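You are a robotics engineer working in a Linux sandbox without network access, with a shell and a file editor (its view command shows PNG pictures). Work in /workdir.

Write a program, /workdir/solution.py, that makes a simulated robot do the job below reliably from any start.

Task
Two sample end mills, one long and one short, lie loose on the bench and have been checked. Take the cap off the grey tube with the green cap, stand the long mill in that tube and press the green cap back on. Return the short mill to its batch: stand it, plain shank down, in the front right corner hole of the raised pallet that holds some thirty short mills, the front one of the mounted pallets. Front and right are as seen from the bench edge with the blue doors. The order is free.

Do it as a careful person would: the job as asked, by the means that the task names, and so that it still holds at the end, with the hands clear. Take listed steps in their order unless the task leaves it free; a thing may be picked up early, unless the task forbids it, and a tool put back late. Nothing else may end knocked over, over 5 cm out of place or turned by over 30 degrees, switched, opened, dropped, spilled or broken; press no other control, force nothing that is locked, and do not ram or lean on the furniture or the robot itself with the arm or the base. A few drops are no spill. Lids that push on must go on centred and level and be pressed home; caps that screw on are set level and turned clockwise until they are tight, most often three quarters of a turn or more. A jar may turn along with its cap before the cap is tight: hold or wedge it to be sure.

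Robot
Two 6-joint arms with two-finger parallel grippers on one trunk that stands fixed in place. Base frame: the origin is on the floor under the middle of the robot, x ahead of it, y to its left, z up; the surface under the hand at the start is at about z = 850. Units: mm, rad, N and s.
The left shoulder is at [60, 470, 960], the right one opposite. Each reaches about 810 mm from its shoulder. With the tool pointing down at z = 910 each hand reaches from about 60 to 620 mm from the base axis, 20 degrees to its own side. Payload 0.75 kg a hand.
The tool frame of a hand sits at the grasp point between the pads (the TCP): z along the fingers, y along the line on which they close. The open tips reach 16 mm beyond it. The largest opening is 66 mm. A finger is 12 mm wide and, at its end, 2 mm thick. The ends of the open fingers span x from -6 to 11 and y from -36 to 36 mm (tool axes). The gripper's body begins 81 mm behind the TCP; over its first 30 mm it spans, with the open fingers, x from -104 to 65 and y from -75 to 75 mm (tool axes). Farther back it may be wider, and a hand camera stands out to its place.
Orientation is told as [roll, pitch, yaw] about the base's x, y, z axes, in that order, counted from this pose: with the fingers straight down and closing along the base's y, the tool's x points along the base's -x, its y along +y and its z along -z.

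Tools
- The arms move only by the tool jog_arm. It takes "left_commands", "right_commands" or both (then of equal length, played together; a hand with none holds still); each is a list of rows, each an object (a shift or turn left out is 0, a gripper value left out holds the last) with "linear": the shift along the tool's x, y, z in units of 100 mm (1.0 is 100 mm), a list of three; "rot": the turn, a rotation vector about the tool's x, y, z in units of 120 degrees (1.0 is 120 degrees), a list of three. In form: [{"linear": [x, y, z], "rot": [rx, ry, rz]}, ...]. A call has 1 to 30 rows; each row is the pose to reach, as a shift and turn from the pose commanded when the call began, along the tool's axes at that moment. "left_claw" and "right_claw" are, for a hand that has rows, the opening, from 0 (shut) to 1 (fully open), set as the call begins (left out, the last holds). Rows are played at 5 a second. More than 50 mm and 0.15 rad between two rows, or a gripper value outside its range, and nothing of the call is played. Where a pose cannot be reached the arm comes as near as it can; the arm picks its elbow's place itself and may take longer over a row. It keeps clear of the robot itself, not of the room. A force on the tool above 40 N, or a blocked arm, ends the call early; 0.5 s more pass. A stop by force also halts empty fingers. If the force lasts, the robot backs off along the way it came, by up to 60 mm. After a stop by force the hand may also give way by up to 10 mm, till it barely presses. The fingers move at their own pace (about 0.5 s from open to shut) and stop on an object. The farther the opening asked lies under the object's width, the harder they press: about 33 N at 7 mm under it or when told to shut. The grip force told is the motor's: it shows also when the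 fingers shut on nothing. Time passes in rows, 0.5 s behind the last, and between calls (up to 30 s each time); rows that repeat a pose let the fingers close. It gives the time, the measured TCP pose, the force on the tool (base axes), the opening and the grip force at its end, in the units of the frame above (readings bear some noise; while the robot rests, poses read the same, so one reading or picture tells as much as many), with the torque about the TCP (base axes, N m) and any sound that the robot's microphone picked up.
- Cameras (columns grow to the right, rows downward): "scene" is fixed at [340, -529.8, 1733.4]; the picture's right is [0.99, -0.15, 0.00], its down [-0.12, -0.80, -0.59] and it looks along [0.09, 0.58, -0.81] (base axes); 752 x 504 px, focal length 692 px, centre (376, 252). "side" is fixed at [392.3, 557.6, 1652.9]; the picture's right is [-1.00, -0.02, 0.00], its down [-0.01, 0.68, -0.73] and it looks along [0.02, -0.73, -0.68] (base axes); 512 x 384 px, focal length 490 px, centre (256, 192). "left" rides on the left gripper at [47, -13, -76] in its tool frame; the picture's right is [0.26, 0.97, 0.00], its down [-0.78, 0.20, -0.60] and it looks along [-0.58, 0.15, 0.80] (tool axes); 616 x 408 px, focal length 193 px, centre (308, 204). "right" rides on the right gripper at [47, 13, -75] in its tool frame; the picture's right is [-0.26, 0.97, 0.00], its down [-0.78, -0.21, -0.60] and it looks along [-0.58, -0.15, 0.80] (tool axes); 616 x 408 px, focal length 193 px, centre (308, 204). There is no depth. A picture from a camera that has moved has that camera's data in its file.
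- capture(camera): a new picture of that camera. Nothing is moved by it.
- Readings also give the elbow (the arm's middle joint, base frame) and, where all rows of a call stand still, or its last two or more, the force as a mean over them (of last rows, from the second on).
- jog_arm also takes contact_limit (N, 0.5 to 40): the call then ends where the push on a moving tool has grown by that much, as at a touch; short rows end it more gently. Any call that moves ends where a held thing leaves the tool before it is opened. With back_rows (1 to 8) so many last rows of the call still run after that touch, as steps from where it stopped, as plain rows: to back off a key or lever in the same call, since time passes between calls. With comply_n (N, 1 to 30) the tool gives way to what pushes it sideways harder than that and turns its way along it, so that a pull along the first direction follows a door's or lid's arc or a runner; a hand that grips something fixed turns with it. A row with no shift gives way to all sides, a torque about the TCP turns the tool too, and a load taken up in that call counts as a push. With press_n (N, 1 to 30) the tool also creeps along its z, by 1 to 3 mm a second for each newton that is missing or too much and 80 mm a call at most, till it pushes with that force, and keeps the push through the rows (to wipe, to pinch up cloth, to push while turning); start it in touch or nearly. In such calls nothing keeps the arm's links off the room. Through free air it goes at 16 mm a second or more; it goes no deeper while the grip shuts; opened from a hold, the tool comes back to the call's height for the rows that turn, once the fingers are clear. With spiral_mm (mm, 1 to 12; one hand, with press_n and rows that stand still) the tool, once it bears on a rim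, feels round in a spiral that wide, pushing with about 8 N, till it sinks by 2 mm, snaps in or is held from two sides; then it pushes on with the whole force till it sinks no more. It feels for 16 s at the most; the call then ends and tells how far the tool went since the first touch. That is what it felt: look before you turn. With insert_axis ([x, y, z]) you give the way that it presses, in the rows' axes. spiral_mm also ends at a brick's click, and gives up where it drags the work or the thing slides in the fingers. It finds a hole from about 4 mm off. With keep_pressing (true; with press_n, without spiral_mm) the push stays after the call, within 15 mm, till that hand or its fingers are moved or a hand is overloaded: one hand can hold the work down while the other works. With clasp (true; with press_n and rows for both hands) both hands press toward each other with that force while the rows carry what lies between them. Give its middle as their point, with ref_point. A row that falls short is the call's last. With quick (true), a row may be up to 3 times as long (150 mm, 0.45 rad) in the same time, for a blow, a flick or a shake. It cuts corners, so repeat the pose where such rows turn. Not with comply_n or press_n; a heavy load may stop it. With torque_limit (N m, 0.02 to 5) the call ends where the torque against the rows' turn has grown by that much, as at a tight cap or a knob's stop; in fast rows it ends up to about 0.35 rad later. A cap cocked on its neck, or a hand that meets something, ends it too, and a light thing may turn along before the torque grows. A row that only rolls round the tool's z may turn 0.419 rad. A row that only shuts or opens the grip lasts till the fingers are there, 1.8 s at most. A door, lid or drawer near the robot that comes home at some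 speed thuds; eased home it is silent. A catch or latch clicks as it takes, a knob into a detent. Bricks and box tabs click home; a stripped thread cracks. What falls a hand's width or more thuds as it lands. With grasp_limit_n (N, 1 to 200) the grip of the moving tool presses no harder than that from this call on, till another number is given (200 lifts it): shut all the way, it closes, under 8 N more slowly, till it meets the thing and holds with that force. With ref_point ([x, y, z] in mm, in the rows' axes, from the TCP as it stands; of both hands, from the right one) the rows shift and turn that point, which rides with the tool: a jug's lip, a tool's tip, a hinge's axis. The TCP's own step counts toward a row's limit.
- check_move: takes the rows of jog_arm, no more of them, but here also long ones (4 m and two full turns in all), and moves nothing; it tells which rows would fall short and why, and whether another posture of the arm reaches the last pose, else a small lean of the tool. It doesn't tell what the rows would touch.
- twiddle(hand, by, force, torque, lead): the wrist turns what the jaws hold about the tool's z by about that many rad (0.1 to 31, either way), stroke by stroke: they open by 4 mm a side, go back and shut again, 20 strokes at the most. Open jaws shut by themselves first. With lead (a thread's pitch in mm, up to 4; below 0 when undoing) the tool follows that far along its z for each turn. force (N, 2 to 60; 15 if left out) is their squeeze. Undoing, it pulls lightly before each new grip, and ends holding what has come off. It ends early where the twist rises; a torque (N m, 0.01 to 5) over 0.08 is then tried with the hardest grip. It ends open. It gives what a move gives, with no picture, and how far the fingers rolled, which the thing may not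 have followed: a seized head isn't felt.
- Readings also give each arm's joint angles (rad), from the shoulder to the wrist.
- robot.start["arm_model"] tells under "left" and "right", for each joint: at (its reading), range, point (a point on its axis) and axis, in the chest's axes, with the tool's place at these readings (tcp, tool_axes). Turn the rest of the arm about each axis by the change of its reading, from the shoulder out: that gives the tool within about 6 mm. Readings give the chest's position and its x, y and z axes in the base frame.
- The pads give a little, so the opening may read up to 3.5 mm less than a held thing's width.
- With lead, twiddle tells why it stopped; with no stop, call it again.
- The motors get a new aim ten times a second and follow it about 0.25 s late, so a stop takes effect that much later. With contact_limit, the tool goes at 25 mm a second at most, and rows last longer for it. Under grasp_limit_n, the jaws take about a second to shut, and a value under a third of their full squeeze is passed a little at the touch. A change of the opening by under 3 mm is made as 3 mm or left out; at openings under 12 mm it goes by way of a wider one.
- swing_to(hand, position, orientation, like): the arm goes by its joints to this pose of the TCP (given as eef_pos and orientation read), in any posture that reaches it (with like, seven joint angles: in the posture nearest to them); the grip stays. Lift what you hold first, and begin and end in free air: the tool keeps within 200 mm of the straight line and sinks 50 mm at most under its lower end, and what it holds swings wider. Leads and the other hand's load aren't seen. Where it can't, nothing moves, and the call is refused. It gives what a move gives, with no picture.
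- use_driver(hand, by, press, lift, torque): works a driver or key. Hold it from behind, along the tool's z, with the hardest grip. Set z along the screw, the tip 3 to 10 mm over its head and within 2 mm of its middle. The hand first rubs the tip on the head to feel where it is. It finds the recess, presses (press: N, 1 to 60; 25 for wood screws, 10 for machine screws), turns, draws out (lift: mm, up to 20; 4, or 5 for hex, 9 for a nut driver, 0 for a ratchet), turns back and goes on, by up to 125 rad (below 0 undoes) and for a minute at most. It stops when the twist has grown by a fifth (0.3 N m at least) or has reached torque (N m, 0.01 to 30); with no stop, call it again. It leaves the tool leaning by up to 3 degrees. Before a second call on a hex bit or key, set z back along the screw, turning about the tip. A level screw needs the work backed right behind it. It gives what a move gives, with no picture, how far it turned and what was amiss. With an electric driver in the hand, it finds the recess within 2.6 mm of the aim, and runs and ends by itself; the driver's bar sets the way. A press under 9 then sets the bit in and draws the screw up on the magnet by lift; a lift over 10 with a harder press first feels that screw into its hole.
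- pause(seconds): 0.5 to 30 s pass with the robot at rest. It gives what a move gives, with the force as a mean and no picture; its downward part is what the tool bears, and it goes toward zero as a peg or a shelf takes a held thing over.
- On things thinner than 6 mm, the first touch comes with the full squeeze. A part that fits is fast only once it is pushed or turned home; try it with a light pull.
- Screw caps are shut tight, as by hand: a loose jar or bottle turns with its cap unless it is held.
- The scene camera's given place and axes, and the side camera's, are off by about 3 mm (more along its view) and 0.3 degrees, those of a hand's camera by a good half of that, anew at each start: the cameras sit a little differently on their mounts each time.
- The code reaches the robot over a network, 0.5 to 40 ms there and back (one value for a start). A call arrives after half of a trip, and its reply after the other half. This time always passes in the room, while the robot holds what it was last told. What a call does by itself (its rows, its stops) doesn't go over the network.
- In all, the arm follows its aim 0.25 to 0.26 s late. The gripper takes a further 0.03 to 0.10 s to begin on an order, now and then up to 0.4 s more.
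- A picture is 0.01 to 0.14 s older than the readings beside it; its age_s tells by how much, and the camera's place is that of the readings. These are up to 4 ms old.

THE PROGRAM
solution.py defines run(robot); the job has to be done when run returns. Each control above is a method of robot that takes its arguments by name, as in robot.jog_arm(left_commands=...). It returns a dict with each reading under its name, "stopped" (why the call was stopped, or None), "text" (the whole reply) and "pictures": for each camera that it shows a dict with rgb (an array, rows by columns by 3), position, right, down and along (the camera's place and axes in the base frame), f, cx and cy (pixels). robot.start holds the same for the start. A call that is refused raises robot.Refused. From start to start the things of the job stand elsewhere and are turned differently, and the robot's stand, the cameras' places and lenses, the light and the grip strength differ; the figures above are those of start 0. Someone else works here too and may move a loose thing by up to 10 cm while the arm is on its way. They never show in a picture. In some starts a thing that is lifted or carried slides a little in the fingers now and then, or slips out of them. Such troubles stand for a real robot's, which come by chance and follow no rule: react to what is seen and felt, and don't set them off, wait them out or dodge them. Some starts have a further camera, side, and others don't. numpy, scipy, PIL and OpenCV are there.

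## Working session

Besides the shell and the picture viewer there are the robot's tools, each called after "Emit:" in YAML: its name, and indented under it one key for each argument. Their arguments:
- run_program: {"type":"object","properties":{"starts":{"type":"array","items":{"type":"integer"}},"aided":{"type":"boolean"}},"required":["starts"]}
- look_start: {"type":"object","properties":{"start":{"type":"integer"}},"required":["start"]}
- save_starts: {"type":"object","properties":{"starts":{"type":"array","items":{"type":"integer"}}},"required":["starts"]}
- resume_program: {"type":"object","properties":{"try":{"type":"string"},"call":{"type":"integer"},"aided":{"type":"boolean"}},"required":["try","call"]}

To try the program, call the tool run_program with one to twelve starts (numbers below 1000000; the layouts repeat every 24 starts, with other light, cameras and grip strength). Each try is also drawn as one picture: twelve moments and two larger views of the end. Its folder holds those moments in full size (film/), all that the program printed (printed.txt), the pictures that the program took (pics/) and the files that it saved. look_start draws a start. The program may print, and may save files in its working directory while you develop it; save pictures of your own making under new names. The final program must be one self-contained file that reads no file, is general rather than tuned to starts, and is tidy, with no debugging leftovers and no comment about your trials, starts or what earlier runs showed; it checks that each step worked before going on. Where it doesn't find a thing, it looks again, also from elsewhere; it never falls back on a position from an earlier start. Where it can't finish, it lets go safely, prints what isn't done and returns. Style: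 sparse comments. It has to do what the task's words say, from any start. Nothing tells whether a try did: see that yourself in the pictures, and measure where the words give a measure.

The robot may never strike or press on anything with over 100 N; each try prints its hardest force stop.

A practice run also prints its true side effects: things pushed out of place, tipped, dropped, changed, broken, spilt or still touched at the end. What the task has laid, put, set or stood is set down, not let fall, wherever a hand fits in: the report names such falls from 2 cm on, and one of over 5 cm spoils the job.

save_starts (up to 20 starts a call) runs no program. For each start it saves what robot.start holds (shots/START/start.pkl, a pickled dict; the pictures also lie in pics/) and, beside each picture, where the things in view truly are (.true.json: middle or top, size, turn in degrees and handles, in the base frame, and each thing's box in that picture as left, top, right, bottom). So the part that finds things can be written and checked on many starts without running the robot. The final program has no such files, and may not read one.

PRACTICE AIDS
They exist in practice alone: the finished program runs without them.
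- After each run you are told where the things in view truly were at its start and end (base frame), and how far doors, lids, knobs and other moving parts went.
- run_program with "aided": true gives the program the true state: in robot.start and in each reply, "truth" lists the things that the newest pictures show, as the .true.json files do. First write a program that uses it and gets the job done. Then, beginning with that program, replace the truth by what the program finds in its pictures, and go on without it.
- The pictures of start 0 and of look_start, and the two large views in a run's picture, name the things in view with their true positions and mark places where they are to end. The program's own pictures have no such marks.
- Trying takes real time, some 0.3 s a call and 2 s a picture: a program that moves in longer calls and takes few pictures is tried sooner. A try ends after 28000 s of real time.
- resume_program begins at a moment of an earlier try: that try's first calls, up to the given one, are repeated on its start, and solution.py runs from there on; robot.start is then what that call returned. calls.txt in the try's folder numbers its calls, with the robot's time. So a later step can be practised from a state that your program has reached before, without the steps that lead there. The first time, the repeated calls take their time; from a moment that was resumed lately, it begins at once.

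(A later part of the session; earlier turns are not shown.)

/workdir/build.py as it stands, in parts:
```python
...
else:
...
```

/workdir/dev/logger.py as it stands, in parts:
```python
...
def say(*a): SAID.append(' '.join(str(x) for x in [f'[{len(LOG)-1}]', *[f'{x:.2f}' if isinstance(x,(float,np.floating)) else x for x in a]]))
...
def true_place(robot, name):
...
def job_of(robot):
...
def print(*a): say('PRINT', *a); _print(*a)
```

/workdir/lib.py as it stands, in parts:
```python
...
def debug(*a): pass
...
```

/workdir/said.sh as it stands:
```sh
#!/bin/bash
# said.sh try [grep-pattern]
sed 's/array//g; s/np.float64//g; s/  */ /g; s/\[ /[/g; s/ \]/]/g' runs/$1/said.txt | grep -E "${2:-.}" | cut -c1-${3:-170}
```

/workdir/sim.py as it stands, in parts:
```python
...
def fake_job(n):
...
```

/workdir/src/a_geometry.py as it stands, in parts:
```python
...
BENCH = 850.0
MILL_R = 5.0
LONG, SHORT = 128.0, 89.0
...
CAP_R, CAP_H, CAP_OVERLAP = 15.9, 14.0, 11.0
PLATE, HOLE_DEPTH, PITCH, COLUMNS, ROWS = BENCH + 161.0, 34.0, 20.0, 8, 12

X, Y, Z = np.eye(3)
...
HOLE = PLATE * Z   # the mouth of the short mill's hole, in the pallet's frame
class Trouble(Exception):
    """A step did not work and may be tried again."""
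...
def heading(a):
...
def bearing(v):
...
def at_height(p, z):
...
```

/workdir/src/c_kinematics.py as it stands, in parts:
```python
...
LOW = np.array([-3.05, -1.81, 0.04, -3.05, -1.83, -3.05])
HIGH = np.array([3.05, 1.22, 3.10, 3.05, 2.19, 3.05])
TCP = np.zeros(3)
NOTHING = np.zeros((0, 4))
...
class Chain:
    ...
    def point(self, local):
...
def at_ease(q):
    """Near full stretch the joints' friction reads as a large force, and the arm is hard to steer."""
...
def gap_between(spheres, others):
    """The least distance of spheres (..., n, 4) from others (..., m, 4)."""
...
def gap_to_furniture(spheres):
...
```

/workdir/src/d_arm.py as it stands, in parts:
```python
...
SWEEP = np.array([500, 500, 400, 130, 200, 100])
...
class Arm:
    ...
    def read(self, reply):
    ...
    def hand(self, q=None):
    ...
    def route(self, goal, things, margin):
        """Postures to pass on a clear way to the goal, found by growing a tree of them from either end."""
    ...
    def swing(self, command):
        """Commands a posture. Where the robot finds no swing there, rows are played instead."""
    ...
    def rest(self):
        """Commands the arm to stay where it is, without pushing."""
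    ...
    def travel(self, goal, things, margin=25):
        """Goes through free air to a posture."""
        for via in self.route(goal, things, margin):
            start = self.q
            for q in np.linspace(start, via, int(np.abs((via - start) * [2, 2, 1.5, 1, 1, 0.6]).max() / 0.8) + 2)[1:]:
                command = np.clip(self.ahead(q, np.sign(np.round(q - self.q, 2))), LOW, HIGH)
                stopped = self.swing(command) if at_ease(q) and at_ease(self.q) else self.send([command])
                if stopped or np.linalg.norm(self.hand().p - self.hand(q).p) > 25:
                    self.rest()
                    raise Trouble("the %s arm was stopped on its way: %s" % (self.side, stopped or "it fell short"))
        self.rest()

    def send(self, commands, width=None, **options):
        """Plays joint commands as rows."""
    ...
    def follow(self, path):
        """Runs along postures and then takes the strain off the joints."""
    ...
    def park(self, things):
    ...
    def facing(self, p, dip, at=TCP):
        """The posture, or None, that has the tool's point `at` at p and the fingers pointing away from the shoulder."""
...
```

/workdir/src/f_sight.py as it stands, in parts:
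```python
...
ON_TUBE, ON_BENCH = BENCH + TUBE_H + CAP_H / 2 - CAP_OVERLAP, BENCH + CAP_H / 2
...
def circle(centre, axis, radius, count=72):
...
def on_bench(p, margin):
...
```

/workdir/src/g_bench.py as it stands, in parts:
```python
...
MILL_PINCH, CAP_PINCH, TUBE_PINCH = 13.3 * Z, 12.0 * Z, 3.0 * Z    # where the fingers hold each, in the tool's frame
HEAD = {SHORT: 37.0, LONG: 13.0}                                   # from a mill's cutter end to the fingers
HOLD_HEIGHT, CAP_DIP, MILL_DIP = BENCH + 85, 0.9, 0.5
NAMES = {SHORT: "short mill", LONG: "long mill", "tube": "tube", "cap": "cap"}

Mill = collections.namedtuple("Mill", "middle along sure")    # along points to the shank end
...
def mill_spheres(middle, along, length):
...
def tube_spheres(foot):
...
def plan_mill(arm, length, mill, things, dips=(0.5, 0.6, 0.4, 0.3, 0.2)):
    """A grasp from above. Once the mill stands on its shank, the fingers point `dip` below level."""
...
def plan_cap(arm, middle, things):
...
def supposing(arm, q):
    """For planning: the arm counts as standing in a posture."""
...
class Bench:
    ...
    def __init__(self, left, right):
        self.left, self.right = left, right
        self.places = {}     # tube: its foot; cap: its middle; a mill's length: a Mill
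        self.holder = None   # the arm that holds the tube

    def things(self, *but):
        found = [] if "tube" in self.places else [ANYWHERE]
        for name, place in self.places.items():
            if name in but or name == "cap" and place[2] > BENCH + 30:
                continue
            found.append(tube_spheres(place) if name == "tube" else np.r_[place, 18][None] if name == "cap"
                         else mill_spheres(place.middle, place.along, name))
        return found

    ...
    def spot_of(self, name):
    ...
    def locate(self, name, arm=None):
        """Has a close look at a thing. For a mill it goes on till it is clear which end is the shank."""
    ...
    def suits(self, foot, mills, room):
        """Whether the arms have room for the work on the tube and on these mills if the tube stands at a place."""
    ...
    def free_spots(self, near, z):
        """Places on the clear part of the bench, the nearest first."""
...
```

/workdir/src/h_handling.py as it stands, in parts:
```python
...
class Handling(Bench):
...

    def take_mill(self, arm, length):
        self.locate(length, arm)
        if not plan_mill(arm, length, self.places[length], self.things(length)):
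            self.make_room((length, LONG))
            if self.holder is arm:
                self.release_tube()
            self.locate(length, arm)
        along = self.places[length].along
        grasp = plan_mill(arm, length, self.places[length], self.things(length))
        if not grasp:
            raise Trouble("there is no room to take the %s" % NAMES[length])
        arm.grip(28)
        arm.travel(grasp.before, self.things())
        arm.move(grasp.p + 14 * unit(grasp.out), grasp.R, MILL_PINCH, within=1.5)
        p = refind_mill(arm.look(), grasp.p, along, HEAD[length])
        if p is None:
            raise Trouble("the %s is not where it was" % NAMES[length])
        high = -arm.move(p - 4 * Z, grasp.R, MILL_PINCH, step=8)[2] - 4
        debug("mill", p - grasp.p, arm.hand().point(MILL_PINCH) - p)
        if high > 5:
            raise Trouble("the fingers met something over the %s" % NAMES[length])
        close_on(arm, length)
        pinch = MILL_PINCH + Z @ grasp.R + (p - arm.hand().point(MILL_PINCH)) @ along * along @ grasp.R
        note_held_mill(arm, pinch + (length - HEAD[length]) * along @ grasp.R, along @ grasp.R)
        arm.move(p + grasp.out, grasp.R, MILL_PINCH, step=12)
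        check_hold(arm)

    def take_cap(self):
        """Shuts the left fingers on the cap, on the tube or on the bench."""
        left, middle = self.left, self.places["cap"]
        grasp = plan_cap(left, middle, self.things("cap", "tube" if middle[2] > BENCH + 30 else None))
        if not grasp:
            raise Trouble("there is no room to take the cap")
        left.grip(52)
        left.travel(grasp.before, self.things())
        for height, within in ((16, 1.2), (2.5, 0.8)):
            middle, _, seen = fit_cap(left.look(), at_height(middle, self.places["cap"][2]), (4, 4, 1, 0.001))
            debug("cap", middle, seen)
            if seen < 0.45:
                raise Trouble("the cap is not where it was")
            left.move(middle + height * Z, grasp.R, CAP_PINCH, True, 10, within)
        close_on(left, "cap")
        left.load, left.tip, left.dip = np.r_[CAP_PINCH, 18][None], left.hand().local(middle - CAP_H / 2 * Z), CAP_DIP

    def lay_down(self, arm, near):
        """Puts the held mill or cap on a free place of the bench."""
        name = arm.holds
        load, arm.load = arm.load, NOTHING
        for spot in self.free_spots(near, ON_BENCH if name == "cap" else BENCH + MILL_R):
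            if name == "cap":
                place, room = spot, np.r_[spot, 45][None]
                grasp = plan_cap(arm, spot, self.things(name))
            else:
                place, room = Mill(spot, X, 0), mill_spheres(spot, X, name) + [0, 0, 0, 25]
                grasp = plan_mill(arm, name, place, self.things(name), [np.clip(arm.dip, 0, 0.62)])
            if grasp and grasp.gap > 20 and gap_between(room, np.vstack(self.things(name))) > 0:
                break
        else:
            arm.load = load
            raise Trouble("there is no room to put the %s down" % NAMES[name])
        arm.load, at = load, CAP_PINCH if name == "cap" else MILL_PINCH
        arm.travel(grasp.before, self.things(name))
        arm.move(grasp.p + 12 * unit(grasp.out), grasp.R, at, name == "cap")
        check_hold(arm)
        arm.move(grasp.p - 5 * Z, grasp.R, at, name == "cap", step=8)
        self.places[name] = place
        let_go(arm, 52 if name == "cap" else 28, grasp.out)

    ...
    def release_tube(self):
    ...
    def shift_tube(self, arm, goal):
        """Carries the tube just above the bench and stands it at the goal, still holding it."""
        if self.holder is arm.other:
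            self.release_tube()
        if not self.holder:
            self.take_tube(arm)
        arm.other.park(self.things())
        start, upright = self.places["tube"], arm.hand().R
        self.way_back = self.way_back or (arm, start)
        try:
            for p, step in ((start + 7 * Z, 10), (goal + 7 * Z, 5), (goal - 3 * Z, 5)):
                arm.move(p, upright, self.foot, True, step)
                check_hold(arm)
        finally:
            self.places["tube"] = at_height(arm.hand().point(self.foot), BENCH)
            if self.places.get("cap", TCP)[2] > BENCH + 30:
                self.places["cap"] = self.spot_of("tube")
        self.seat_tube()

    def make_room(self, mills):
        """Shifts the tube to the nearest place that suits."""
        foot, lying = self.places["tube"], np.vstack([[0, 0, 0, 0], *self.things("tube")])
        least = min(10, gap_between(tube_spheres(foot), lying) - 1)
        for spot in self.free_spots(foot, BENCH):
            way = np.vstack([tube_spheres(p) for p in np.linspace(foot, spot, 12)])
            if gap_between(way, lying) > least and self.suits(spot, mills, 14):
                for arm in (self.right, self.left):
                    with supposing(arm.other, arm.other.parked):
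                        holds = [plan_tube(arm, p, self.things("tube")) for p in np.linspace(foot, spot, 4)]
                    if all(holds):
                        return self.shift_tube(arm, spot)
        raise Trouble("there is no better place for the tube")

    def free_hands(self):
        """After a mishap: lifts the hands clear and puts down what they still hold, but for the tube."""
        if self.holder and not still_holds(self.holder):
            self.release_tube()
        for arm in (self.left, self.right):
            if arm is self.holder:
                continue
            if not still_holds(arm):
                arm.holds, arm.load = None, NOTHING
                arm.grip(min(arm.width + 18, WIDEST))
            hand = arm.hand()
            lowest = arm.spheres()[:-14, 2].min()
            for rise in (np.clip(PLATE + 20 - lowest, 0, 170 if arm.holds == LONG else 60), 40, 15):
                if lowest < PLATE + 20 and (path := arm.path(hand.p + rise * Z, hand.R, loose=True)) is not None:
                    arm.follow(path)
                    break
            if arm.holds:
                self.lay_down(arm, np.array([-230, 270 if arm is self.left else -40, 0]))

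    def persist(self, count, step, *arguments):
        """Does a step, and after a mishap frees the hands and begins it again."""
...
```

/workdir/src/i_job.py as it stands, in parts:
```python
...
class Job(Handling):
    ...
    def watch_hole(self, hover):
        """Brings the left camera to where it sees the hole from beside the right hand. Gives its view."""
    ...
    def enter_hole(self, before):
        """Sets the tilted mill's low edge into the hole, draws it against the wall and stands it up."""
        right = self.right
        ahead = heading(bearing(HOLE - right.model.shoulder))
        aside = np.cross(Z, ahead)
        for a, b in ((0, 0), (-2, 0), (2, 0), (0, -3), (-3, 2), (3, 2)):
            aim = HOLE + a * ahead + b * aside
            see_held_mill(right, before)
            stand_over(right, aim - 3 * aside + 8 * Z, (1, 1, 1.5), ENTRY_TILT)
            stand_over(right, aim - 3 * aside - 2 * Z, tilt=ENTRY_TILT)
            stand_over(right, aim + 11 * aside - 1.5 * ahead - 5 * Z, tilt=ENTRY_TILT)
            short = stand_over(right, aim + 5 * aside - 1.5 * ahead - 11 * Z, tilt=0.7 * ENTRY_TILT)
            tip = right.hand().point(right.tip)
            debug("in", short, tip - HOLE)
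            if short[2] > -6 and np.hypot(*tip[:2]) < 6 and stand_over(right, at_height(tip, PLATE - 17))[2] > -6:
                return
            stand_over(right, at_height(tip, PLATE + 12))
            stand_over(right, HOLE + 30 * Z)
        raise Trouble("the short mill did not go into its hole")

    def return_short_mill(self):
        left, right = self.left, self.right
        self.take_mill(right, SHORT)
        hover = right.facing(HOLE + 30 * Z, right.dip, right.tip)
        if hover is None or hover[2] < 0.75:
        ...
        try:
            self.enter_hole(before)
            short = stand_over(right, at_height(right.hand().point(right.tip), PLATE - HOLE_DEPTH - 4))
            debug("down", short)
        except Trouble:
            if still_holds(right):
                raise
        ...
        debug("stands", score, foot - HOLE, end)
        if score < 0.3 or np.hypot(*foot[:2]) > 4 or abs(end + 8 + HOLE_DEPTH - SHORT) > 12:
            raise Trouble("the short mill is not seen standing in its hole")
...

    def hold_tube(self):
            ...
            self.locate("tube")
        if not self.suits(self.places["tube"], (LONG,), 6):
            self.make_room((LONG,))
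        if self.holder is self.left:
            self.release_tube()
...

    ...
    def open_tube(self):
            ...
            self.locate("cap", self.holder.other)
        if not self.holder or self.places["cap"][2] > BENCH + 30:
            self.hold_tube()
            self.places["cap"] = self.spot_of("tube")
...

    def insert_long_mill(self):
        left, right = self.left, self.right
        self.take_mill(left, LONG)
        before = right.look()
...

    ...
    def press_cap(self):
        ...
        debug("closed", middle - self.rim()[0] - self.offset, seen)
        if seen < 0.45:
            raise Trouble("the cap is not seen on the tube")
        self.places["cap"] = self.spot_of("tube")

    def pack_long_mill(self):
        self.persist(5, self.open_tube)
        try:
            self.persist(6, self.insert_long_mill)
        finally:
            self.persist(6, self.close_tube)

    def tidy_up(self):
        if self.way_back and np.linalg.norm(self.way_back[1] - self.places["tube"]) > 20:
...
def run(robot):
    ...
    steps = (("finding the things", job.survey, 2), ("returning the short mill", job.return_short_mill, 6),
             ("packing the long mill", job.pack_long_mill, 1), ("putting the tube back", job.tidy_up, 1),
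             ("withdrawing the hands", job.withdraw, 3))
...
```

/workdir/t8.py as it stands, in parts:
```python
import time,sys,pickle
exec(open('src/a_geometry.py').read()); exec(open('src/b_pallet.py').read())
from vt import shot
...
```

```bash
cd /workdir && cat > t60.py <<'E'
from sim import *
rng=np.random.default_rng(0); res=collections.Counter(); bad=[]
for k in range(int(sys.argv[1])):
    j,H=fake_job(k%24); length=(SHORT,LONG)[k//24%2]; arm=j.right if length==SHORT else j.left
    while True:
        p=j.places[length].middle+np.r_[rng.uniform(-40,190),rng.normal(0,110),0]; along=heading(rng.uniform(-np.pi,np.pi))
        sp=mill_spheres(p,along,length)
        if gap_between(sp,np.vstack(j.things(length)))>0 and gap_to_furniture(sp)>0 and p[0]>-350: break
    m=j.places[length]=Mill(p,along,9)
    if plan_mill(arm,length,m,j.things(length)): r='own'
    elif plan_mill(arm.other,length,m,j.things(length)): r='other'
    elif plan_mill(arm,length,m,j.things(length,'tube')): r='own, no tube'
    elif plan_mill(arm.other,length,m,j.things(length,'tube')): r='other, no tube'
    else: r='none'; bad.append((length,H[:2],p[:2].round(),round(np.degrees(bearing(along)))))
    res[length,r]+=1
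print(sorted(res.items()))
for b in bad[:25]: print(*b)
E
time python t60.py 240
```

```text
[((89.0, 'none'), 25), ((89.0, 'other'), 7), ((89.0, 'other, no tube'), 6), ((89.0, 'own'), 72), ((89.0, 'own, no tube'), 10), ((128.0, 'none'), 36), ((128.0, 'other'), 9), ((128.0, 'other, no tube'), 3), ((128.0, 'own'), 67), ((128.0, 'own, no tube'), 5)]
89.0 [ 631. -157.] [-163.  -28.] -165
89.0 [ 631. -107.] [-95. -82.] -179
89.0 [ 581. -157.] [-168.   -3.] 179
89.0 [ 681. -107.] [-152.  -36.] -131
89.0 [ 681. -107.] [-127. -143.] -161
128.0 [ 631. -157.] [-232.  457.] 178
128.0 [581. -57.] [-112.  360.] 93
128.0 [ 631. -107.] [-117.  443.] -175
128.0 [631. -57.] [-131.  209.] 165
128.0 [ 631. -107.] [-206.  353.] 155
128.0 [ 631. -107.] [-156.  279.] 154
128.0 [ 581. -107.] [-126.  172.] -135
128.0 [ 631. -107.] [-141.  218.] 119
89.0 [581. -57.] [-93. -14.] 131
89.0 [631. -57.] [-81.  88.] -114
89.0 [ 581. -157.] [-90. -30.] 89
89.0 [ 631. -107.] [-112. -226.] -129
89.0 [631. -57.] [-100.  -35.] 150
128.0 [ 631. -157.] [-103.  127.] 167
128.0 [ 631. -107.] [-191.  219.] 149
128.0 [ 681. -107.] [-218.  279.] 136
128.0 [ 631. -107.] [-146.  184.] 107
128.0 [ 581. -107.] [-153.  199.] -146
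128.0 [ 631. -157.] [-140.  327.] 113
128.0 [ 631. -107.] [-101.   35.] -118
real	0m7.007s
user	0m7.023s
sys	0m0.156s
```

```bash
cd /workdir && python - <<'E'
s=open('t60.py').read()
s=s.replace("""    elif plan_mill(arm.other,length,m,j.things(length)): r='other'
""","""    elif any(plan_mill(a,length,m,j.things(length),W) for a in (arm,arm.other)): r='wide'
""").replace("""plan_mill(arm.other,length,m,j.things(length,'tube')): r='other, no tube'""","""any(plan_mill(a,length,m,j.things(length,'tube'),W) for a in (arm,arm.other)): r='wide, no tube'""").replace("rng=","W=(0.5,0.3,0.1,-0.1,-0.3,-0.5)\nrng=")
open('t60.py','w').write(s)
E
time python t60.py 480
```

```text
[((89.0, 'none'), 21), ((89.0, 'own'), 149), ((89.0, 'own, no tube'), 10), ((89.0, 'wide'), 49), ((89.0, 'wide, no tube'), 11), ((128.0, 'none'), 31), ((128.0, 'own'), 142), ((128.0, 'own, no tube'), 7), ((128.0, 'wide'), 55), ((128.0, 'wide, no tube'), 5)]
128.0 [581. -57.] [-112.  360.] 93
128.0 [ 631. -107.] [-117.  443.] -175
128.0 [631. -57.] [-131.  209.] 165
89.0 [581. -57.] [-93. -14.] 131
89.0 [631. -57.] [-107.   -3.] -56
89.0 [631. -57.] [-81.  88.] -114
89.0 [ 581. -157.] [-90. -30.] 89
89.0 [ 631. -107.] [-112. -226.] -129
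128.0 [ 631. -157.] [-103.  127.] 167
128.0 [ 631. -107.] [-101.   35.] -118
89.0 [ 631. -107.] [-98. -40.] 32
89.0 [ 681. -107.] [-103. -181.] -94
128.0 [ 631. -157.] [-120.  150.] -116
128.0 [ 631. -107.] [-102.  297.] 119
128.0 [ 681. -107.] [-104.  384.] 100
128.0 [ 581. -107.] [-115.  269.] -121
128.0 [ 631. -157.] [-128.  290.] -163
89.0 [631. -57.] [-182.  -41.] 45
89.0 [ 681. -107.] [-87. -36.] 166
128.0 [631. -57.] [-124.  352.] -126
89.0 [ 681. -107.] [-87. -76.] 101
128.0 [ 681. -107.] [-110.  371.] 148
128.0 [ 581. -157.] [-113.  396.] -136
128.0 [ 681. -107.] [-233.  348.] -30
128.0 [ 631. -157.] [-102.  191.] -76
real	0m14.289s
user	0m14.211s
sys	0m0.244s
```

```bash
cd /workdir && python - <<'E'
def sub(f,a,b):
    s=open(f).read(); assert s.count(a)==1,(f,a,s.count(a)); open(f,'w').write(s.replace(a,b))
f='src/a_geometry.py'
sub(f,"PLATE, HOLE_DEPTH, PITCH, COLUMNS, ROWS = BENCH + 161.0, 34.0, 20.0, 8, 12\n","PLATE, PLATE_GAP, HOLE_DEPTH = BENCH + 161.0, 23.0, 34.0    # the pallet's top plate; how far down the next one and its floor\nPITCH, COLUMNS, ROWS = 20.0, 8, 12\n")
f='src/d_arm.py'
sub(f,'''        """Goes through free air to a posture."""
        for via in self.route(goal, things, margin):
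            start = self.q
            for q in np.linspace(start, via, int(np.abs((via - start) * [2, 2, 1.5, 1, 1, 0.6]).max() / 0.8) + 2)[1:]:
                command = np.clip(self.ahead(q, np.sign(np.round(q - self.q, 2))), LOW, HIGH)
                stopped = self.swing(command) if at_ease(q) and at_ease(self.q) else self.send([command])
                if stopped or np.linalg.norm(self.hand().p - self.hand(q).p) > 25:
                    self.rest()
                    raise Trouble("the %s arm was stopped on its way: %s" % (self.side, stopped or "it fell short"))
        self.rest()
''','''        """Goes through free air to a posture, slowly if it carries something."""
        for via in self.route(goal, things, margin):
            start = self.q
            if self.holds:
                self.follow(np.linspace(start, via, int(np.linalg.norm((via - start) * SWEEP) / 12) + 2)[1:])
                debug("carried", (self.q - via) * 100, via * 100)
                self.check_arrival(via)
                continue
            for q in np.linspace(start, via, int(np.abs((via - start) * [2, 2, 1.5, 1, 1, 0.6]).max() / 0.8) + 2)[1:]:
                command = np.clip(self.ahead(q, np.sign(np.round(q - self.q, 2))), LOW, HIGH)
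                self.check_arrival(q, self.swing(command) if at_ease(q) and at_ease(self.q) else self.send([command]))
        if not self.holds:
            self.rest()

    def check_arrival(self, q, stopped=None):
        if stopped or np.linalg.norm(self.hand().p - self.hand(q).p) > 25:
            self.rest()
            raise Trouble("the %s arm was stopped on its way: %s" % (self.side, stopped or "it fell short"))
''')
f='src/i_job.py'
sub(f,'''            if short[2] > -6 and np.hypot(*tip[:2]) < 6 and stand_over(right, at_height(tip, PLATE - 17))[2] > -6:
                return
            stand_over(right, at_height(tip, PLATE + 12))
            stand_over(right, HOLE + 30 * Z)
        raise Trouble("the short mill did not go into its hole")
''','''            if short[2] > -6 and np.hypot(*tip[:2]) < 6 and self.sink_mill(tip, ahead, aside):
                return
            stand_over(right, at_height(tip, PLATE + 12))
            stand_over(right, HOLE + 30 * Z)
        raise Trouble("the short mill did not go into its hole")

    def sink_mill(self, spot, ahead, aside):
        """Lowers the mill to the pallet's floor. Where its end catches on the second plate, it is stirred round."""
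        right = self.right
        if stand_over(right, at_height(spot, PLATE - 17))[2] < -6:
            return False
        spot = right.hand().point(right.tip)
        for radius in (0, 2, 3.5):
            for a, b, _ in circle(0, Z, radius, 7) if radius else ():
                p = at_height(spot + a * ahead + b * aside, PLATE - PLATE_GAP - 6)
                short = stand_over(right, p, tilt=-b / PLATE_GAP, nod=-a / PLATE_GAP)
                debug("stir", a, b, short)
                if short[2] > -3:
                    break
            short = stand_over(right, at_height(spot, PLATE - HOLE_DEPTH - 4))
            debug("down", short)
            if short[2] > -8.5:
                return True
        return False
''')
sub(f,'''            self.enter_hole(before)
            short = stand_over(right, at_height(right.hand().point(right.tip), PLATE - HOLE_DEPTH - 4))
            debug("down", short)
''','''            self.enter_hole(before)
''')
E
cat > dev/x10.py <<'E'
BIAS = [0, 0]
_stand = stand_over
def stand_over(arm, p, within=None, tilt=0.0, nod=0.0):
    return _stand(arm, p, within, tilt + BIAS[0], nod + BIAS[1])
def main(robot):
    job = job_of(robot); left, right = job.left, job.right
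    job.persist(4, job.take_mill, right, SHORT)
    hover = right.facing(HOLE + 30 * Z, right.dip, right.tip)
    before = job.watch_hole(hover)
    right.travel(hover, job.things(SHORT))
    ahead = heading(bearing(HOLE - right.model.shoulder)); aside = np.cross(Z, ahead)
    sink = job.sink_mill
    for b in ((0,0),(0.08,0),(-0.08,0),(0,0.08),(0,-0.08),(0.08,0.08),(-0.08,-0.08),(0.08,-0.08),(-0.08,0.08),(0,0)):
        def biased(spot, ahead, aside):
            BIAS[:] = b
            ok = sink(spot - 17 * (b[0] * aside + b[1] * ahead), ahead, aside)
            t = robot.truth['short sample mill']
            say('RESULT', b, ok, true_place(robot, 'short sample mill'), t['tilt'], right.force)
            stand_over(right, at_height(right.hand().point(right.tip), PLATE - 15))
            BIAS[:] = 0, 0
            return True
        job.sink_mill = biased
        job.enter_hole(before)
        stand_over(right, HOLE - 10 * Z); stand_over(right, HOLE + 12 * Z); stand_over(right, HOLE + 30 * Z)
E
python build.py dev/x10.py 029_start18 finding
```

```text
resume at call 125
```

Emit:
resume_program:
  try: "029_start18"
  call: 125
  aided: true

```text
start 18: the program ran to its end; ended at 400 s after 183 calls; force stops 0; side effects: sample is still touched; picture: runs/030_start18/film.png
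truly, at the start (base frame, mm): long tool tube middle [525.0, 123.0, 917.0], turned -148.0 degrees; long sample mill middle [391.0, 150.0, 855.0], turned -90.0 degrees; tube top [525.0, 123.0, 854.0], turned -148.0 degrees; short sample mill middle [411.0, -120.0, 855.0], turned -90.0 degrees; front pallet front right hole top [681.0, -107.0, 977.0], turned -90.0 degrees; tube cap middle [525.0, 123.0, 980.0], turned -148.0 degrees
truly, at the end (base frame, mm): long tool tube middle [525.0, 123.0, 917.0], turned -148.0 degrees; long sample mill middle [391.0, 150.0, 855.0], turned -90.0 degrees; tube top [525.0, 123.0, 854.0], turned -148.0 degrees; short sample mill middle [679.0, -105.0, 1069.0], turned 134.0 degrees; front pallet front right hole top [681.0, -106.0, 977.0], turned -90.0 degrees; short end mill middle [681.0, -46.0, 1021.0], turned 157.0 degrees; short end mill middle [701.0, -46.0, 1021.0], turned -174.0 degrees; short end mill middle [721.0, -46.0, 1021.0], turned -128.0 degrees; short end mill middle [741.0, -67.0, 1021.0], turned 159.0 degrees; short end mill middle [681.0, -27.0, 1021.0], turned -108.0 degrees; short end mill middle [701.0, -27.0, 1021.0], turned 79.0 degrees; short end mill middle [681.0, -7.0, 1021.0], turned 136.0 degrees; short end mill middle [741.0, -47.0, 1021.0], turned -148.0 degrees; short end mill middle [721.0, -27.0, 1021.0], turned 44.0 degrees; short end mill middle [761.0, -66.0, 1021.0], turned 13.0 degrees; short end mill middle [701.0, -6.0, 1021.0], turned 82.0 degrees
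truly, parts that move: measure key slides from 0 (shut) to 4 (open) mm: -0 at the start, -0 to -0 on the way, -0 at the end; axis carriage slides from 0 (shut) to 490 (open) mm: 0 at the start, 0 to 0 on the way, 0 at the end; gauge probe slides from 0 (shut) to 80 (open) mm: 0 at the start, 0 to 0 on the way, 0 at the end
TROUBLE out of the right arm's reach
```

```bash
cd /workdir && ./said.sh 030_start18 "RESULT|PRINT|Trace|carried|down|stir|Error" 120
```

```text
[27] carried [-0.1 1.1 -1.4 1.2 0.8 -0.7] [69.8 52.4 98.2 5.2 54.2 -41.9]
[28] carried [0.1 -0.4 0.6 -0. -0.2 0.2] [53. 66.2 86. -2.5 48.4 -3.5]
[38] down [-1.1 0.2 -2.5]
[38] RESULT (0, 0) True [0. 0. 1022.] 0 [6.3 2.5 1.8]
[52] down [-2.7 -1.8 -13.3]
[53] stir 0.70 1.87 [-1. -0.4 -4.]
[54] stir -1.03 1.72 [0.3 0.2 0.9]
[55] down [-0.7 -0.2 -3.3]
[55] RESULT (0.08, 0) True [-2. 0. 1022.] 5 [1. -0.4 -1.7]
[68] down [-3.1 -0.6 -13.5]
[69] stir 0.70 1.87 [-1.7 0.6 -5.2]
[70] stir -1.03 1.72 [-0.7 0.7 -4.7]
[71] stir -1.98 0.27 [-0.4 1.1 -4.6]
[72] stir -1.45 -1.38 [-0.9 -0.6 -4.1]
[73] stir 0.18 -1.99 [-0.8 -0.2 5.4]
[74] down [-0.6 0.2 -3.2]
[74] RESULT (-0.08, 0) True [0. -2. 1022.] 5 [4.6 2.1 1.1]
[86] down [-0.6 -0.1 -13.7]
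[87] stir 0.70 1.87 [-0.1 -0.1 -5.]
[88] stir -1.03 1.72 [0.2 0.1 -4.8]
[89] stir -1.98 0.27 [-0.1 -0.2 -5.1]
[90] stir -1.45 -1.38 [-0.3 -0.5 -4.9]
[91] stir 0.18 -1.99 [-0.5 -0.4 -4.8]
[92] stir 1.67 -1.10 [0.4 -0.8 2.]
[93] down [-0. -0.1 -3.3]
[93] RESULT (0, 0.08) True [1. 0. 1022.] 3 [-8. -5.2 -3.7]
[107] down [-2.9 -1.4 -13.7]
[108] stir 0.70 1.87 [-1.4 -0.5 -4.8]
[109] stir -1.03 1.72 [0.1 0. -4.4]
[110] stir -1.98 0.27 [0.3 0.3 -3.9]
[111] stir -1.45 -1.38 [-1.2 -0. -2.3]
[112] down [-1.7 -0.9 -11.3]
[113] stir 1.23 3.28 [-1.2 -2.2 -3.2]
[114] stir -1.80 3.00 [1.2 -0.9 -2.4]
[115] down [-0.9 -0.4 -7.]
[115] RESULT (0, -0.08) True [-2. -1. 1025.] 6 [4. 1.5 0.1]
[129] down [-1.2 0.1 -13.8]
[130] stir 0.70 1.87 [0.1 1.6 0.1]
[131] down [0.4 2.2 -3.6]
[131] RESULT (0.08, 0.08) True [-2. 0. 1022.] 5 [-2.3 -2.2 -3.7]
[145] down [-4.3 0.1 -14.]
[146] stir 0.70 1.87 [-1.5 0.5 -5.1]
[147] stir -1.03 1.72 [-1.1 0.2 -4.7]
[148] stir -1.98 0.27 [0.7 0.5 -4.9]
[149] stir -1.45 -1.38 [-0.6 0.6 -5.2]
[150] stir 0.18 -1.99 [-0.7 0.9 -5.]
[151] stir 1.67 -1.10 [-1.1 0.3 -5.4]
[152] stir 1.90 0.62 [-1.2 0.5 -4.8]
[153] down [-0.8 0.6 -13.8]
[154] stir 1.23 3.28 [-0.5 0.8 -5.3]
[155] stir -1.80 3.00 [-0.9 1.1 -4.9]
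[156] stir -3.47 0.47 [0.8 1.8 -5.]
[157] stir -2.53 -2.42 [-0.8 0.7 -4.9]
[158] stir 0.31 -3.49 [-0.9 0.7 -4.4]
[159] stir 2.92 -1.93 [-0.8 0.5 -5.7]
[160] stir 3.33 1.08 [-2. 0.2 -5.6]
[161] down [-2.1 -0.2 -14.]
[161] RESULT (-0.08, -0.08) False [-2. -3. 1032.] 10 [2.5 0.7 2.5]
[176] down [-0.7 0.1 -13.5]
[177] stir 0.70 1.87 [-0.7 1.1 -4.6]
[178] stir -1.03 1.72 [0.2 0.4 -4.2]
[179] stir -1.98 0.27 [0.1 1.3 -0.4]
[180] down [-2.7 0.6 -3.7]
[180] RESULT (0.08, -0.08) True [-2. 0. 1022.] 5 [16. 9. 1.]
[183] PRINT TROUBLE out of the right arm's reach
[183] Traceback (most recent call last):
```

```bash
cd /workdir && python - <<'E'
def sub(f,a,b):
    s=open(f).read(); assert s.count(a)==1,(f,a,s.count(a)); open(f,'w').write(s.replace(a,b))
f='src/i_job.py'
sub(f,"abs(end + 8 + HOLE_DEPTH - SHORT) > 12","not -12 < end + 8 + HOLE_DEPTH - SHORT < 7")
sub(f,'''        if not self.suits(self.places["tube"], (LONG,), 6):
            self.make_room((LONG,))
''','''        if not self.suits(self.places["tube"], (LONG,), 6) and not self.make_room(lambda spot: self.suits(spot, (LONG,), 14)):
            self.relay_mill(LONG)
            raise Trouble("the long mill had to be moved first")
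''')
sub(f,'''        if not self.holder or self.places["cap"][2] > BENCH + 30:
''','''        if not self.holder or self.tube_is_shut():
''')
sub(f,"self.take_mill(right, SHORT)","self.take_mill(SHORT)")
sub(f,"self.take_mill(left, LONG)","self.take_mill(LONG)")
sub(f,'''        self.persist(5, self.open_tube)
        try:
            self.persist(6, self.insert_long_mill)
        finally:
''','''        try:
            if LONG in self.places:
                self.persist(6, self.open_tube)
                self.persist(6, self.insert_long_mill)
        finally:
''')
sub(f,'''        finally:
            self.persist(6, self.close_tube)
''','''        finally:
            if not self.tube_is_shut():
                self.persist(6, self.close_tube)
''')
sub(f,'''job.pack_long_mill, 1)''','''job.pack_long_mill, 2)''')
f='src/g_bench.py'
sub(f,'''HOLD_HEIGHT, CAP_DIP, MILL_DIP = BENCH + 85, 0.9, 0.5
''','''HOLD_HEIGHT, CAP_DIP, MILL_DIP = BENCH + 85, 0.9, 0.5
ANY_DIP = (0.5, 0.3, 0.1, -0.1, -0.3, -0.5)                        # good enough to move a lying mill
''')
sub(f,'''        self.holder = None   # the arm that holds the tube
''','''        self.holder = None   # the arm that holds the tube
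        self.owner = {SHORT: right, LONG: left}

    def tube_is_shut(self):
        return "cap" not in self.places or self.places["cap"][2] > BENCH + 30
''')
sub(f,'''name == "cap" and place[2] > BENCH + 30:''','''name == "cap" and self.tube_is_shut():''')
f='src/h_handling.py'
sub(f,'''    def take_mill(self, arm, length):
        self.locate(length, arm)
        if not plan_mill(arm, length, self.places[length], self.things(length)):
            self.make_room((length, LONG))
            if self.holder is arm:
                self.release_tube()
            self.locate(length, arm)
        along = self.places[length].along
        grasp = plan_mill(arm, length, self.places[length], self.things(length))
        if not grasp:
''','''    def take_mill(self, length):
        arm = self.owner[length]
        self.locate(length, arm)
        if not plan_mill(arm, length, self.places[length], self.things(length)):
            if not self.make_room(lambda spot: self.suits(spot, (length, LONG), 14)):
                self.relay_mill(length)
            if self.holder is arm:
                self.release_tube()
            self.locate(length, arm)
        self.lift_mill(arm, length, plan_mill(arm, length, self.places[length], self.things(length)))

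    def relay_mill(self, length):
        """Has either arm move a mill that lies awkwardly to where its own arm can take it."""
        owner, shut = self.owner[length], self.tube_is_shut()

        def helper(foot):
            things = self.things(length, "tube") + [tube_spheres(foot)]
            for arm in (owner, owner.other) if shut else (owner,):
                with supposing(arm.other, arm.other.parked if shut else arm.other.q):
                    if plan_mill(arm, length, self.places[length], things, ANY_DIP):
                        return arm
            return None
        if not helper(self.places["tube"]):
            self.make_room(lambda spot: helper(spot) and self.suits(spot, (), 14))
        arm = helper(self.places["tube"])
        if not arm:
            raise Trouble("neither hand can get at the %s" % NAMES[length])
        if shut and self.holder:
            self.release_tube()
        self.locate(length, arm)
        if shut:
            arm.other.park(self.things())
        self.lift_mill(arm, length, plan_mill(arm, length, self.places[length], self.things(length), ANY_DIP))
        self.lay_down(arm, self.places[length].middle)

    def lift_mill(self, arm, length, grasp):
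        along = self.places[length].along
        if not grasp:
''')
sub(f,'''        name = arm.holds
        load, arm.load = arm.load, NOTHING
        for spot in self.free_spots(near, ON_BENCH if name == "cap" else BENCH + MILL_R):
            if name == "cap":
                place, room = spot, np.r_[spot, 45][None]
                grasp = plan_cap(arm, spot, self.things(name))
            else:
                place, room = Mill(spot, X, 0), mill_spheres(spot, X, name) + [0, 0, 0, 25]
                grasp = plan_mill(arm, name, place, self.things(name), [np.clip(arm.dip, 0, 0.62)])
            if grasp and grasp.gap > 20 and gap_between(room, np.vstack(self.things(name))) > 0:
                break
        else:
            arm.load = load
            raise Trouble("there is no room to put the %s down" % NAMES[name])
        arm.load, at = load, CAP_PINCH if name == "cap" else MILL_PINCH
''','''        name = arm.holds
        load, arm.load = arm.load, NOTHING
        place, grasp = next(self.cap_places(near) if name == "cap" else self.mill_places(arm, near), (None, None))
        arm.load, at = load, CAP_PINCH if name == "cap" else MILL_PINCH
        if not grasp:
            raise Trouble("there is no room to put the %s down" % NAMES[name])
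''')
sub(f,'''    def lay_down(self, arm, near):
''','''    def cap_places(self, near):
        things = self.things("cap")
        for spot in self.free_spots(near, ON_BENCH):
            grasp = gap_between(np.r_[spot, 45][None], np.vstack(things)) > 0 and plan_cap(self.left, spot, things)
            if grasp and grasp.gap > 20:
                yield spot, grasp

    def mill_places(self, arm, near):
        """Where the arm can lay its mill so that the mill's own arm can take it."""
        length = arm.holds
        owner, things = self.owner[length], self.things(length)
        for angle, spot in itertools.product((0, 0.7, -0.7, 1.4, -1.4), self.free_spots(near, BENCH + MILL_R)):
            mill = Mill(spot, heading(angle), 0)
            if gap_between(mill_spheres(spot, mill.along, length), np.vstack(things)) < 25:
                continue
            grasp = plan_mill(arm, length, mill, things, [np.clip(arm.dip, -0.62, 0.62)])
            with supposing(owner.other, owner.other.q if self.holder else owner.other.parked):
                again = grasp and plan_mill(owner, length, mill, things, [MILL_DIP])
            if again and min(grasp.gap, again.gap) > 20:
                yield mill, grasp

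    def lay_down(self, arm, near):
''')
sub(f,'''            if self.places.get("cap", TCP)[2] > BENCH + 30:
''','''            if self.tube_is_shut():
''')
sub(f,'''    def make_room(self, mills):
        """Shifts the tube to the nearest place that suits."""
''','''    def make_room(self, suits):
        """Shifts the tube to the nearest place that suits. Tells whether there is one."""
''')
sub(f,'''            if gap_between(way, lying) > least and self.suits(spot, mills, 14):
                for arm in (self.right, self.left):
''','''            if gap_between(way, lying) > least and suits(spot):
                for arm in (self.right, self.left) if self.tube_is_shut() else (self.right,):
''')
sub(f,'''                        return self.shift_tube(arm, spot)
        raise Trouble("there is no better place for the tube")
''','''                        self.shift_tube(arm, spot)
                        return True
        return False
''')
sub(f,'''self.things("cap", "tube" if middle[2] > BENCH + 30 else None))''','''self.things("cap", "tube" if self.tube_is_shut() else None))''')
E
grep -n "BENCH + 30" src/*.py | cut -c1-160; sed -n '/def hold_tube/,/def insert_long/p' src/i_job.py
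```

```text
src/c_kinematics.py:106:    (170, 900, -100, 900, 0, BENCH + 300),    # the pallets behind it
src/g_bench.py:86:        return "cap" not in self.places or self.places["cap"][2] > BENCH + 30
src/g_bench.py:107:            if cap[2] > BENCH + 30 and not self.holder:
src/g_bench.py:118:        if spot[2] < BENCH + 30 and "tube" in self.places:
    def hold_tube(self):
        if not self.holder:
            self.locate("tube")
        if not self.suits(self.places["tube"], (LONG,), 6) and not self.make_room(lambda spot: self.suits(spot, (LONG,), 14)):
            self.relay_mill(LONG)
            raise Trouble("the long mill had to be moved first")
        if self.holder is self.left:
            self.release_tube()
        if not self.holder:
            self.take_tube(self.right)

    def see_rim(self, view):
        """Whether the left camera's view shows the open tube."""
        rim = self.rim()[0]
        middle, _, seen = fit_rim(view, rim + self.offset * [1, 1, 0])
        debug("rim", rim, middle - rim, seen)
        if seen > 0.55:
            self.offset = middle - rim
        return seen > 0.55

    def pull_cap(self):
        """Pulls harder step by step, while the right hand holds the tube down, till the cap comes off."""
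        left, right = self.left, self.right
        self.take_cap()
        below, above = right.q, left.q
        for force in range(6, 36, 3):
            right.push(below, TUBE_PINCH, -Z * min(force + 4, 28))
            left.push(above, CAP_PINCH, Z * force)
            apart = left.hand().p[2] - left.hand(above).p[2] - right.hand().p[2] + right.hand(below).p[2]
            debug("pull", force, apart, left.width)
            if apart > 9:
                break
        left.rest()
        right.rest()
        if apart <= 9:
            let_go(left, 52, 45 * Z)
            raise Trouble("the cap did not come off")
        left.move(at_height(left.hand(above).point(CAP_PINCH), ON_TUBE + 38), left.hand(above).R, CAP_PINCH, True)
        check_hold(left)
        if not self.see_rim(left.look()):
            raise Trouble("the open tube is not seen")
        self.lay_down(left, self.places["tube"] + [20, 110, 0])

    def open_tube(self):
        if self.holder:
            self.locate("cap", self.holder.other)
        if not self.holder or self.tube_is_shut():
            self.hold_tube()
            self.places["cap"] = self.spot_of("tube")
            self.pull_cap()

    def insert_long_mill(self):
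```

```bash
cd /workdir && python - <<'E'
def sub(f,a,b):
    s=open(f).read(); assert s.count(a)==1,(f,a,s.count(a)); open(f,'w').write(s.replace(a,b))
f='src/h_handling.py'
sub(f,"self.lay_down(arm, self.places[length].middle)","self.lay_down(arm)")
sub(f,"self.lay_down(arm, np.array([-230, 270 if arm is self.left else -40, 0]))","self.lay_down(arm)")
sub(f,'''    def lay_down(self, arm, near):
        """Puts the held mill or cap on a free place of the bench."""
        name = arm.holds
''','''    def lay_down(self, arm, near=None):
        """Puts the held mill or cap on a free place of the bench, by default in front of the arm that needs it."""
        name = arm.holds
        near = np.array([-230, -40 if name == SHORT else 270, 0]) if near is None else near
''')
f='src/i_job.py'
sub(f,'''        if seen < 0.45:
            raise Trouble("the cap is not seen on the tube")
        self.places["cap"] = self.spot_of("tube")
''','''        self.places["cap"] = self.spot_of("tube")
        if seen < 0.45:
            self.locate("cap", left)
        if not self.tube_is_shut():
            raise Trouble("the cap is not seen on the tube")
''')
E
for d in runs/029* runs/025*; do ./said.sh $(basename $d) "through" 80 | tr '\n' ' '; done; echo
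cat > t61.py <<'E'
from sim import *
rng=np.random.default_rng(1); res=collections.Counter(); bad=[]; T=0
for k in range(int(sys.argv[1])):
    j,H=fake_job(k%24); length=(SHORT,LONG)[k//24%2]; arm=j.owner[length]
    while True:
        p=j.places[length].middle+np.r_[rng.uniform(-40,150),rng.normal(0,200),0]; along=heading(rng.uniform(-np.pi,np.pi))
        sp=mill_spheres(p,along,length)
        if gap_between(sp,np.vstack(j.things(length)))>0 and gap_to_furniture(sp)>0 and on_bench(p,5): break
    m=j.places[length]=Mill(p,along,9)
    if plan_mill(arm,length,m,j.things(length)): continue
    for a in (arm,arm.other):
        g=plan_mill(a,length,m,j.things(length),ANY_DIP)
        if g: break
    else: res['none']+=1; continue
    a.holds=length; ax=along@g.R; a.dip=np.arctan2(ax[2],ax[0]); a.q=g.before; t=time.time()
    r=next(j.mill_places(a,np.array([-230, -40 if length == SHORT else 270, 0])),None); T=max(T,time.time()-t)
    if r:
        a.load=mill_spheres(MILL_PINCH+(length/2-HEAD[length])*ax,ax,length)
        try: way=a.route(r[1].before,j.things(length),25); res['ok',a is arm,len(way)]+=1
        except Trouble: res['no route']+=1
    else: res['no place']+=1; print(length,a.side,H[:2],p[:2].round(),round(np.degrees(bearing(along))),round(a.dip,2))
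print(res,T)
E
time python t61.py 144
```

```text
[295] through 1.02 [253] through 0.99 [291] through 0.69 [279] through 0.65 [338] through 0.88 [280] through 0.66 [294] through 0.91 [314] through 1.05 [296] through 0.89 [335] through 0.98 [307] through 0.91 [305] through 0.92 [288] through 0.94 [301] through 0.84 
89.0 left [ 681. -107.] [-252.  561.] 126 0.5
89.0 left [ 681. -107.] [-273.  307.] -2 0.5
Counter({('ok', True, 1): 12, 'none': 11, ('ok', False, 3): 7, ('ok', False, 1): 5, ('ok', True, 2): 5, ('ok', False, 2): 4, ('ok', True, 3): 2, 'no place': 2}) 1.65643310546875
real	0m13.747s
user	0m13.530s
sys	0m0.251s
```

```bash
cd /workdir && python - <<'E'
def sub(f,a,b):
    s=open(f).read(); assert s.count(a)==1,(f,a,s.count(a)); open(f,'w').write(s.replace(a,b))
f='src/h_handling.py'
sub(f,'''        for angle, spot in itertools.product((0, 0.7, -0.7, 1.4, -1.4), self.free_spots(near, BENCH + MILL_R)):
''','''        for room, angle, spot in itertools.product((20, 8), (0, 0.7, -0.7, 1.4, -1.4), self.free_spots(near, BENCH + MILL_R)):
''')
sub(f,"np.vstack(things)) < 25:","np.vstack(things)) < room + 5:")
sub(f,"again = grasp and plan_mill(owner, length, mill, things, [MILL_DIP])","again = grasp and plan_mill(owner, length, mill, things)")
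sub(f,"min(grasp.gap, again.gap) > 20:","min(grasp.gap, again.gap) > room:")
E
time python t61.py 240
cat > dev/x11.py <<'E'
def main(robot):
    job = job_of(robot)
    for name, step, count in [("returning", job.return_short_mill, 6), ("packing", job.pack_long_mill, 2), ("putting", job.tidy_up, 1), ("withdrawing", job.withdraw, 3)]:
        job.persist(count, step)
E
python build.py dev/x11.py 029_start21 returning
```

```text
89.0 left [ 681. -107.] [-168.  422.] -149 -0.1
Counter({('ok', True, 1): 19, 'none': 18, ('ok', True, 2): 13, ('ok', False, 3): 12, ('ok', False, 2): 10, ('ok', False, 1): 9, ('ok', True, 3): 4, 'no place': 1, ('ok', False, 4): 1}) 3.0799930095672607
resume at call 252
real	0m27.446s
user	0m27.303s
sys	0m0.284s
```

Emit:
resume_program:
  try: "029_start21"
  call: 252
  aided: true

```text
start 21: the program ran to its end; ended at 620 s after 221 calls; force stops 0; side effects: none; picture: runs/031_start21/film.png
truly, at the start (base frame, mm): long tool tube middle [415.0, -28.0, 917.0], turned -70.0 degrees; long sample mill middle [341.0, 100.0, 855.0], turned -90.0 degrees; tube top [415.0, -28.0, 854.0], turned -70.0 degrees; short sample mill middle [360.0, -170.0, 855.0], turned -90.0 degrees; front pallet front right hole top [631.0, -157.0, 977.0], turned -90.0 degrees; tube cap middle [350.0, 520.0, 940.0], turned -90.0 degrees; tube cap middle [415.0, -28.0, 980.0], turned -70.0 degrees; tube cap middle [350.0, 600.0, 940.0], turned -90.0 degrees; short tool tube middle [350.0, 520.0, 897.0], turned -90.0 degrees; short tool tube middle [350.0, 600.0, 897.0], turned -90.0 degrees; axis carriage middle [554.0, 660.0, 1313.0], slid to 0.0 (shut 0.0, open 490.0); short end mill middle [631.0, -97.0, 1021.0], turned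 157.0 degrees; short end mill middle [631.0, -77.0, 1021.0], turned -108.0 degrees; short end mill middle [631.0, -57.0, 1021.0], turned 136.0 degrees; short end mill middle [651.0, -96.0, 1021.0], turned -174.0 degrees; short end mill middle [651.0, -77.0, 1021.0], turned 79.0 degrees
truly, at the end (base frame, mm): long tool tube middle [414.0, -28.0, 917.0], turned -67.0 degrees; long sample mill middle [415.0, -29.0, 918.0], turned 39.0 degrees; tube top [414.0, -28.0, 854.0], turned -67.0 degrees; short sample mill middle [631.0, -157.0, 1021.0], turned -48.0 degrees; front pallet front right hole top [631.0, -157.0, 977.0], turned -90.0 degrees; tube cap middle [350.0, 520.0, 940.0], turned -90.0 degrees; axis carriage middle [554.0, 660.0, 1313.0], slid to 0.0 (shut 0.0, open 490.0); measure key middle [610.0, 280.0, 889.0], slid to -0.0 (shut 0.0, open 4.0); tube cap middle [414.0, -28.0, 980.0], turned -75.0 degrees; tool pallet middle [650.0, -390.0, 870.0], turned -90.0 degrees; gauge probe middle [666.0, 296.0, 897.0], slid to 0.0 (shut 0.0, open 80.0); short end mill middle [631.0, -97.0, 1021.0], turned 157.0 degrees
truly, parts that move: axis carriage slides from 0 (shut) to 490 (open) mm: 0 at the start, 0 to 0 on the way, 0 at the end; gauge probe slides from 0 (shut) to 80 (open) mm: 0 at the start, 0 to 0 on the way, 0 at the end; pulse key slides from 0 (shut) to 4 (open) mm: -0 at the start, -0 to -0 on the way, -0 at the end; top left drawer slides from 0 (shut) to 400 (open) mm: 0 at the start, 0 to 0 on the way, 0 at the end; measure key slides from 0 (shut) to 4 (open) mm: -0 at the start, -0 to -0 on the way, -0 at the end; second left drawer slides from 0 (shut) to 400 (open) mm: 0 at the start, 0 to 0 on the way, 0 at the end
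```

```bash
cd /workdir && ./said.sh 031_start21 "PRINT|Trace|carried|down|stir|Error|mill|refind|pressed|closed" 120
```

```text
[16] refind 0.71 -0.30 0.29 -2.44
[17] mill [0. -0.3 0.] [0.5 -0.7 -1.5]
[21] carried [0.1 -0.1 0.6 -0.3 -0.4 0.2] [-129.1 65.3 73.2 37.1 174.4 154.7]
[22] carried [0. 0.3 0.4 -0.4 0. 0.] [-126.9 86.2 77.8 51.1 141. 188.3]
[44] refind 0.79 0.70 0.29 -2.40
[45] mill [-0. 0.7 0.] [-0.4 0.2 -1.3]
[56] carried [-0.1 0. -0.1 0.5 -0.2 -0.3] [106.7 40.8 165.7 -74.1 99.8 -93.1]
[57] carried [-0.1 0.6 -0.2 0. 0.3 0.6] [84.5 36.4 156.9 -78.6 56.4 -76.4]
[58] carried [0.1 0.7 -0. -0. 0.2 0.5] [80.8 29.2 150.3 -37.1 45.2 -36.]
[59] carried [-0.1 0.2 0.2 0.9 0.3 -1.3] [59.3 35.2 127.7 -10.3 43.2 -14.8]
[60] carried [-0.3 0.4 -0.3 1.1 0.5 -1.1] [51.6 38.9 125.2 -3.6 44.4 -2.6]
[68] down [-0.7 -0.2 -3.]
[127] carried [-0.1 0.2 -0.1 1.2 -0.2 -1.] [-89.9 47.9 129. -1.1 39. 94.2]
[128] carried [-0.2 -0. -0.3 -0.1 0.4 0.] [-81.5 44. 161. 4.4 46.4 4.5]
[146] refind 0.82 -0.96 -0.29 21.58
[147] mill [-0. -1. 0.] [0.2 -0.9 -0.4]
[152] carried [0.1 0.4 0. 0.1 0.3 0.1] [-98.5 23.5 137.9 -14.5 57.1 35.7]
[153] carried [0.1 0.4 0.1 -0.8 0.5 0.8] [-95.3 24.8 134. 4.6 52.7 4.8]
[161] down [-0.6 1.6 -3.2]
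[187] carried [0.1 0.1 -0.2 -1.3 0.2 1.] [-76.7 28.2 143.7 -5.9 39.4 -47.5]
[188] carried [0.1 0. -0.2 0.1 0.4 0.2] [-95.3 46.3 115.9 3.9 89.3 5.]
[206] pressed 18 heard: snap
[210] closed [-0.8 -0.8 -3.4] 0.74
```

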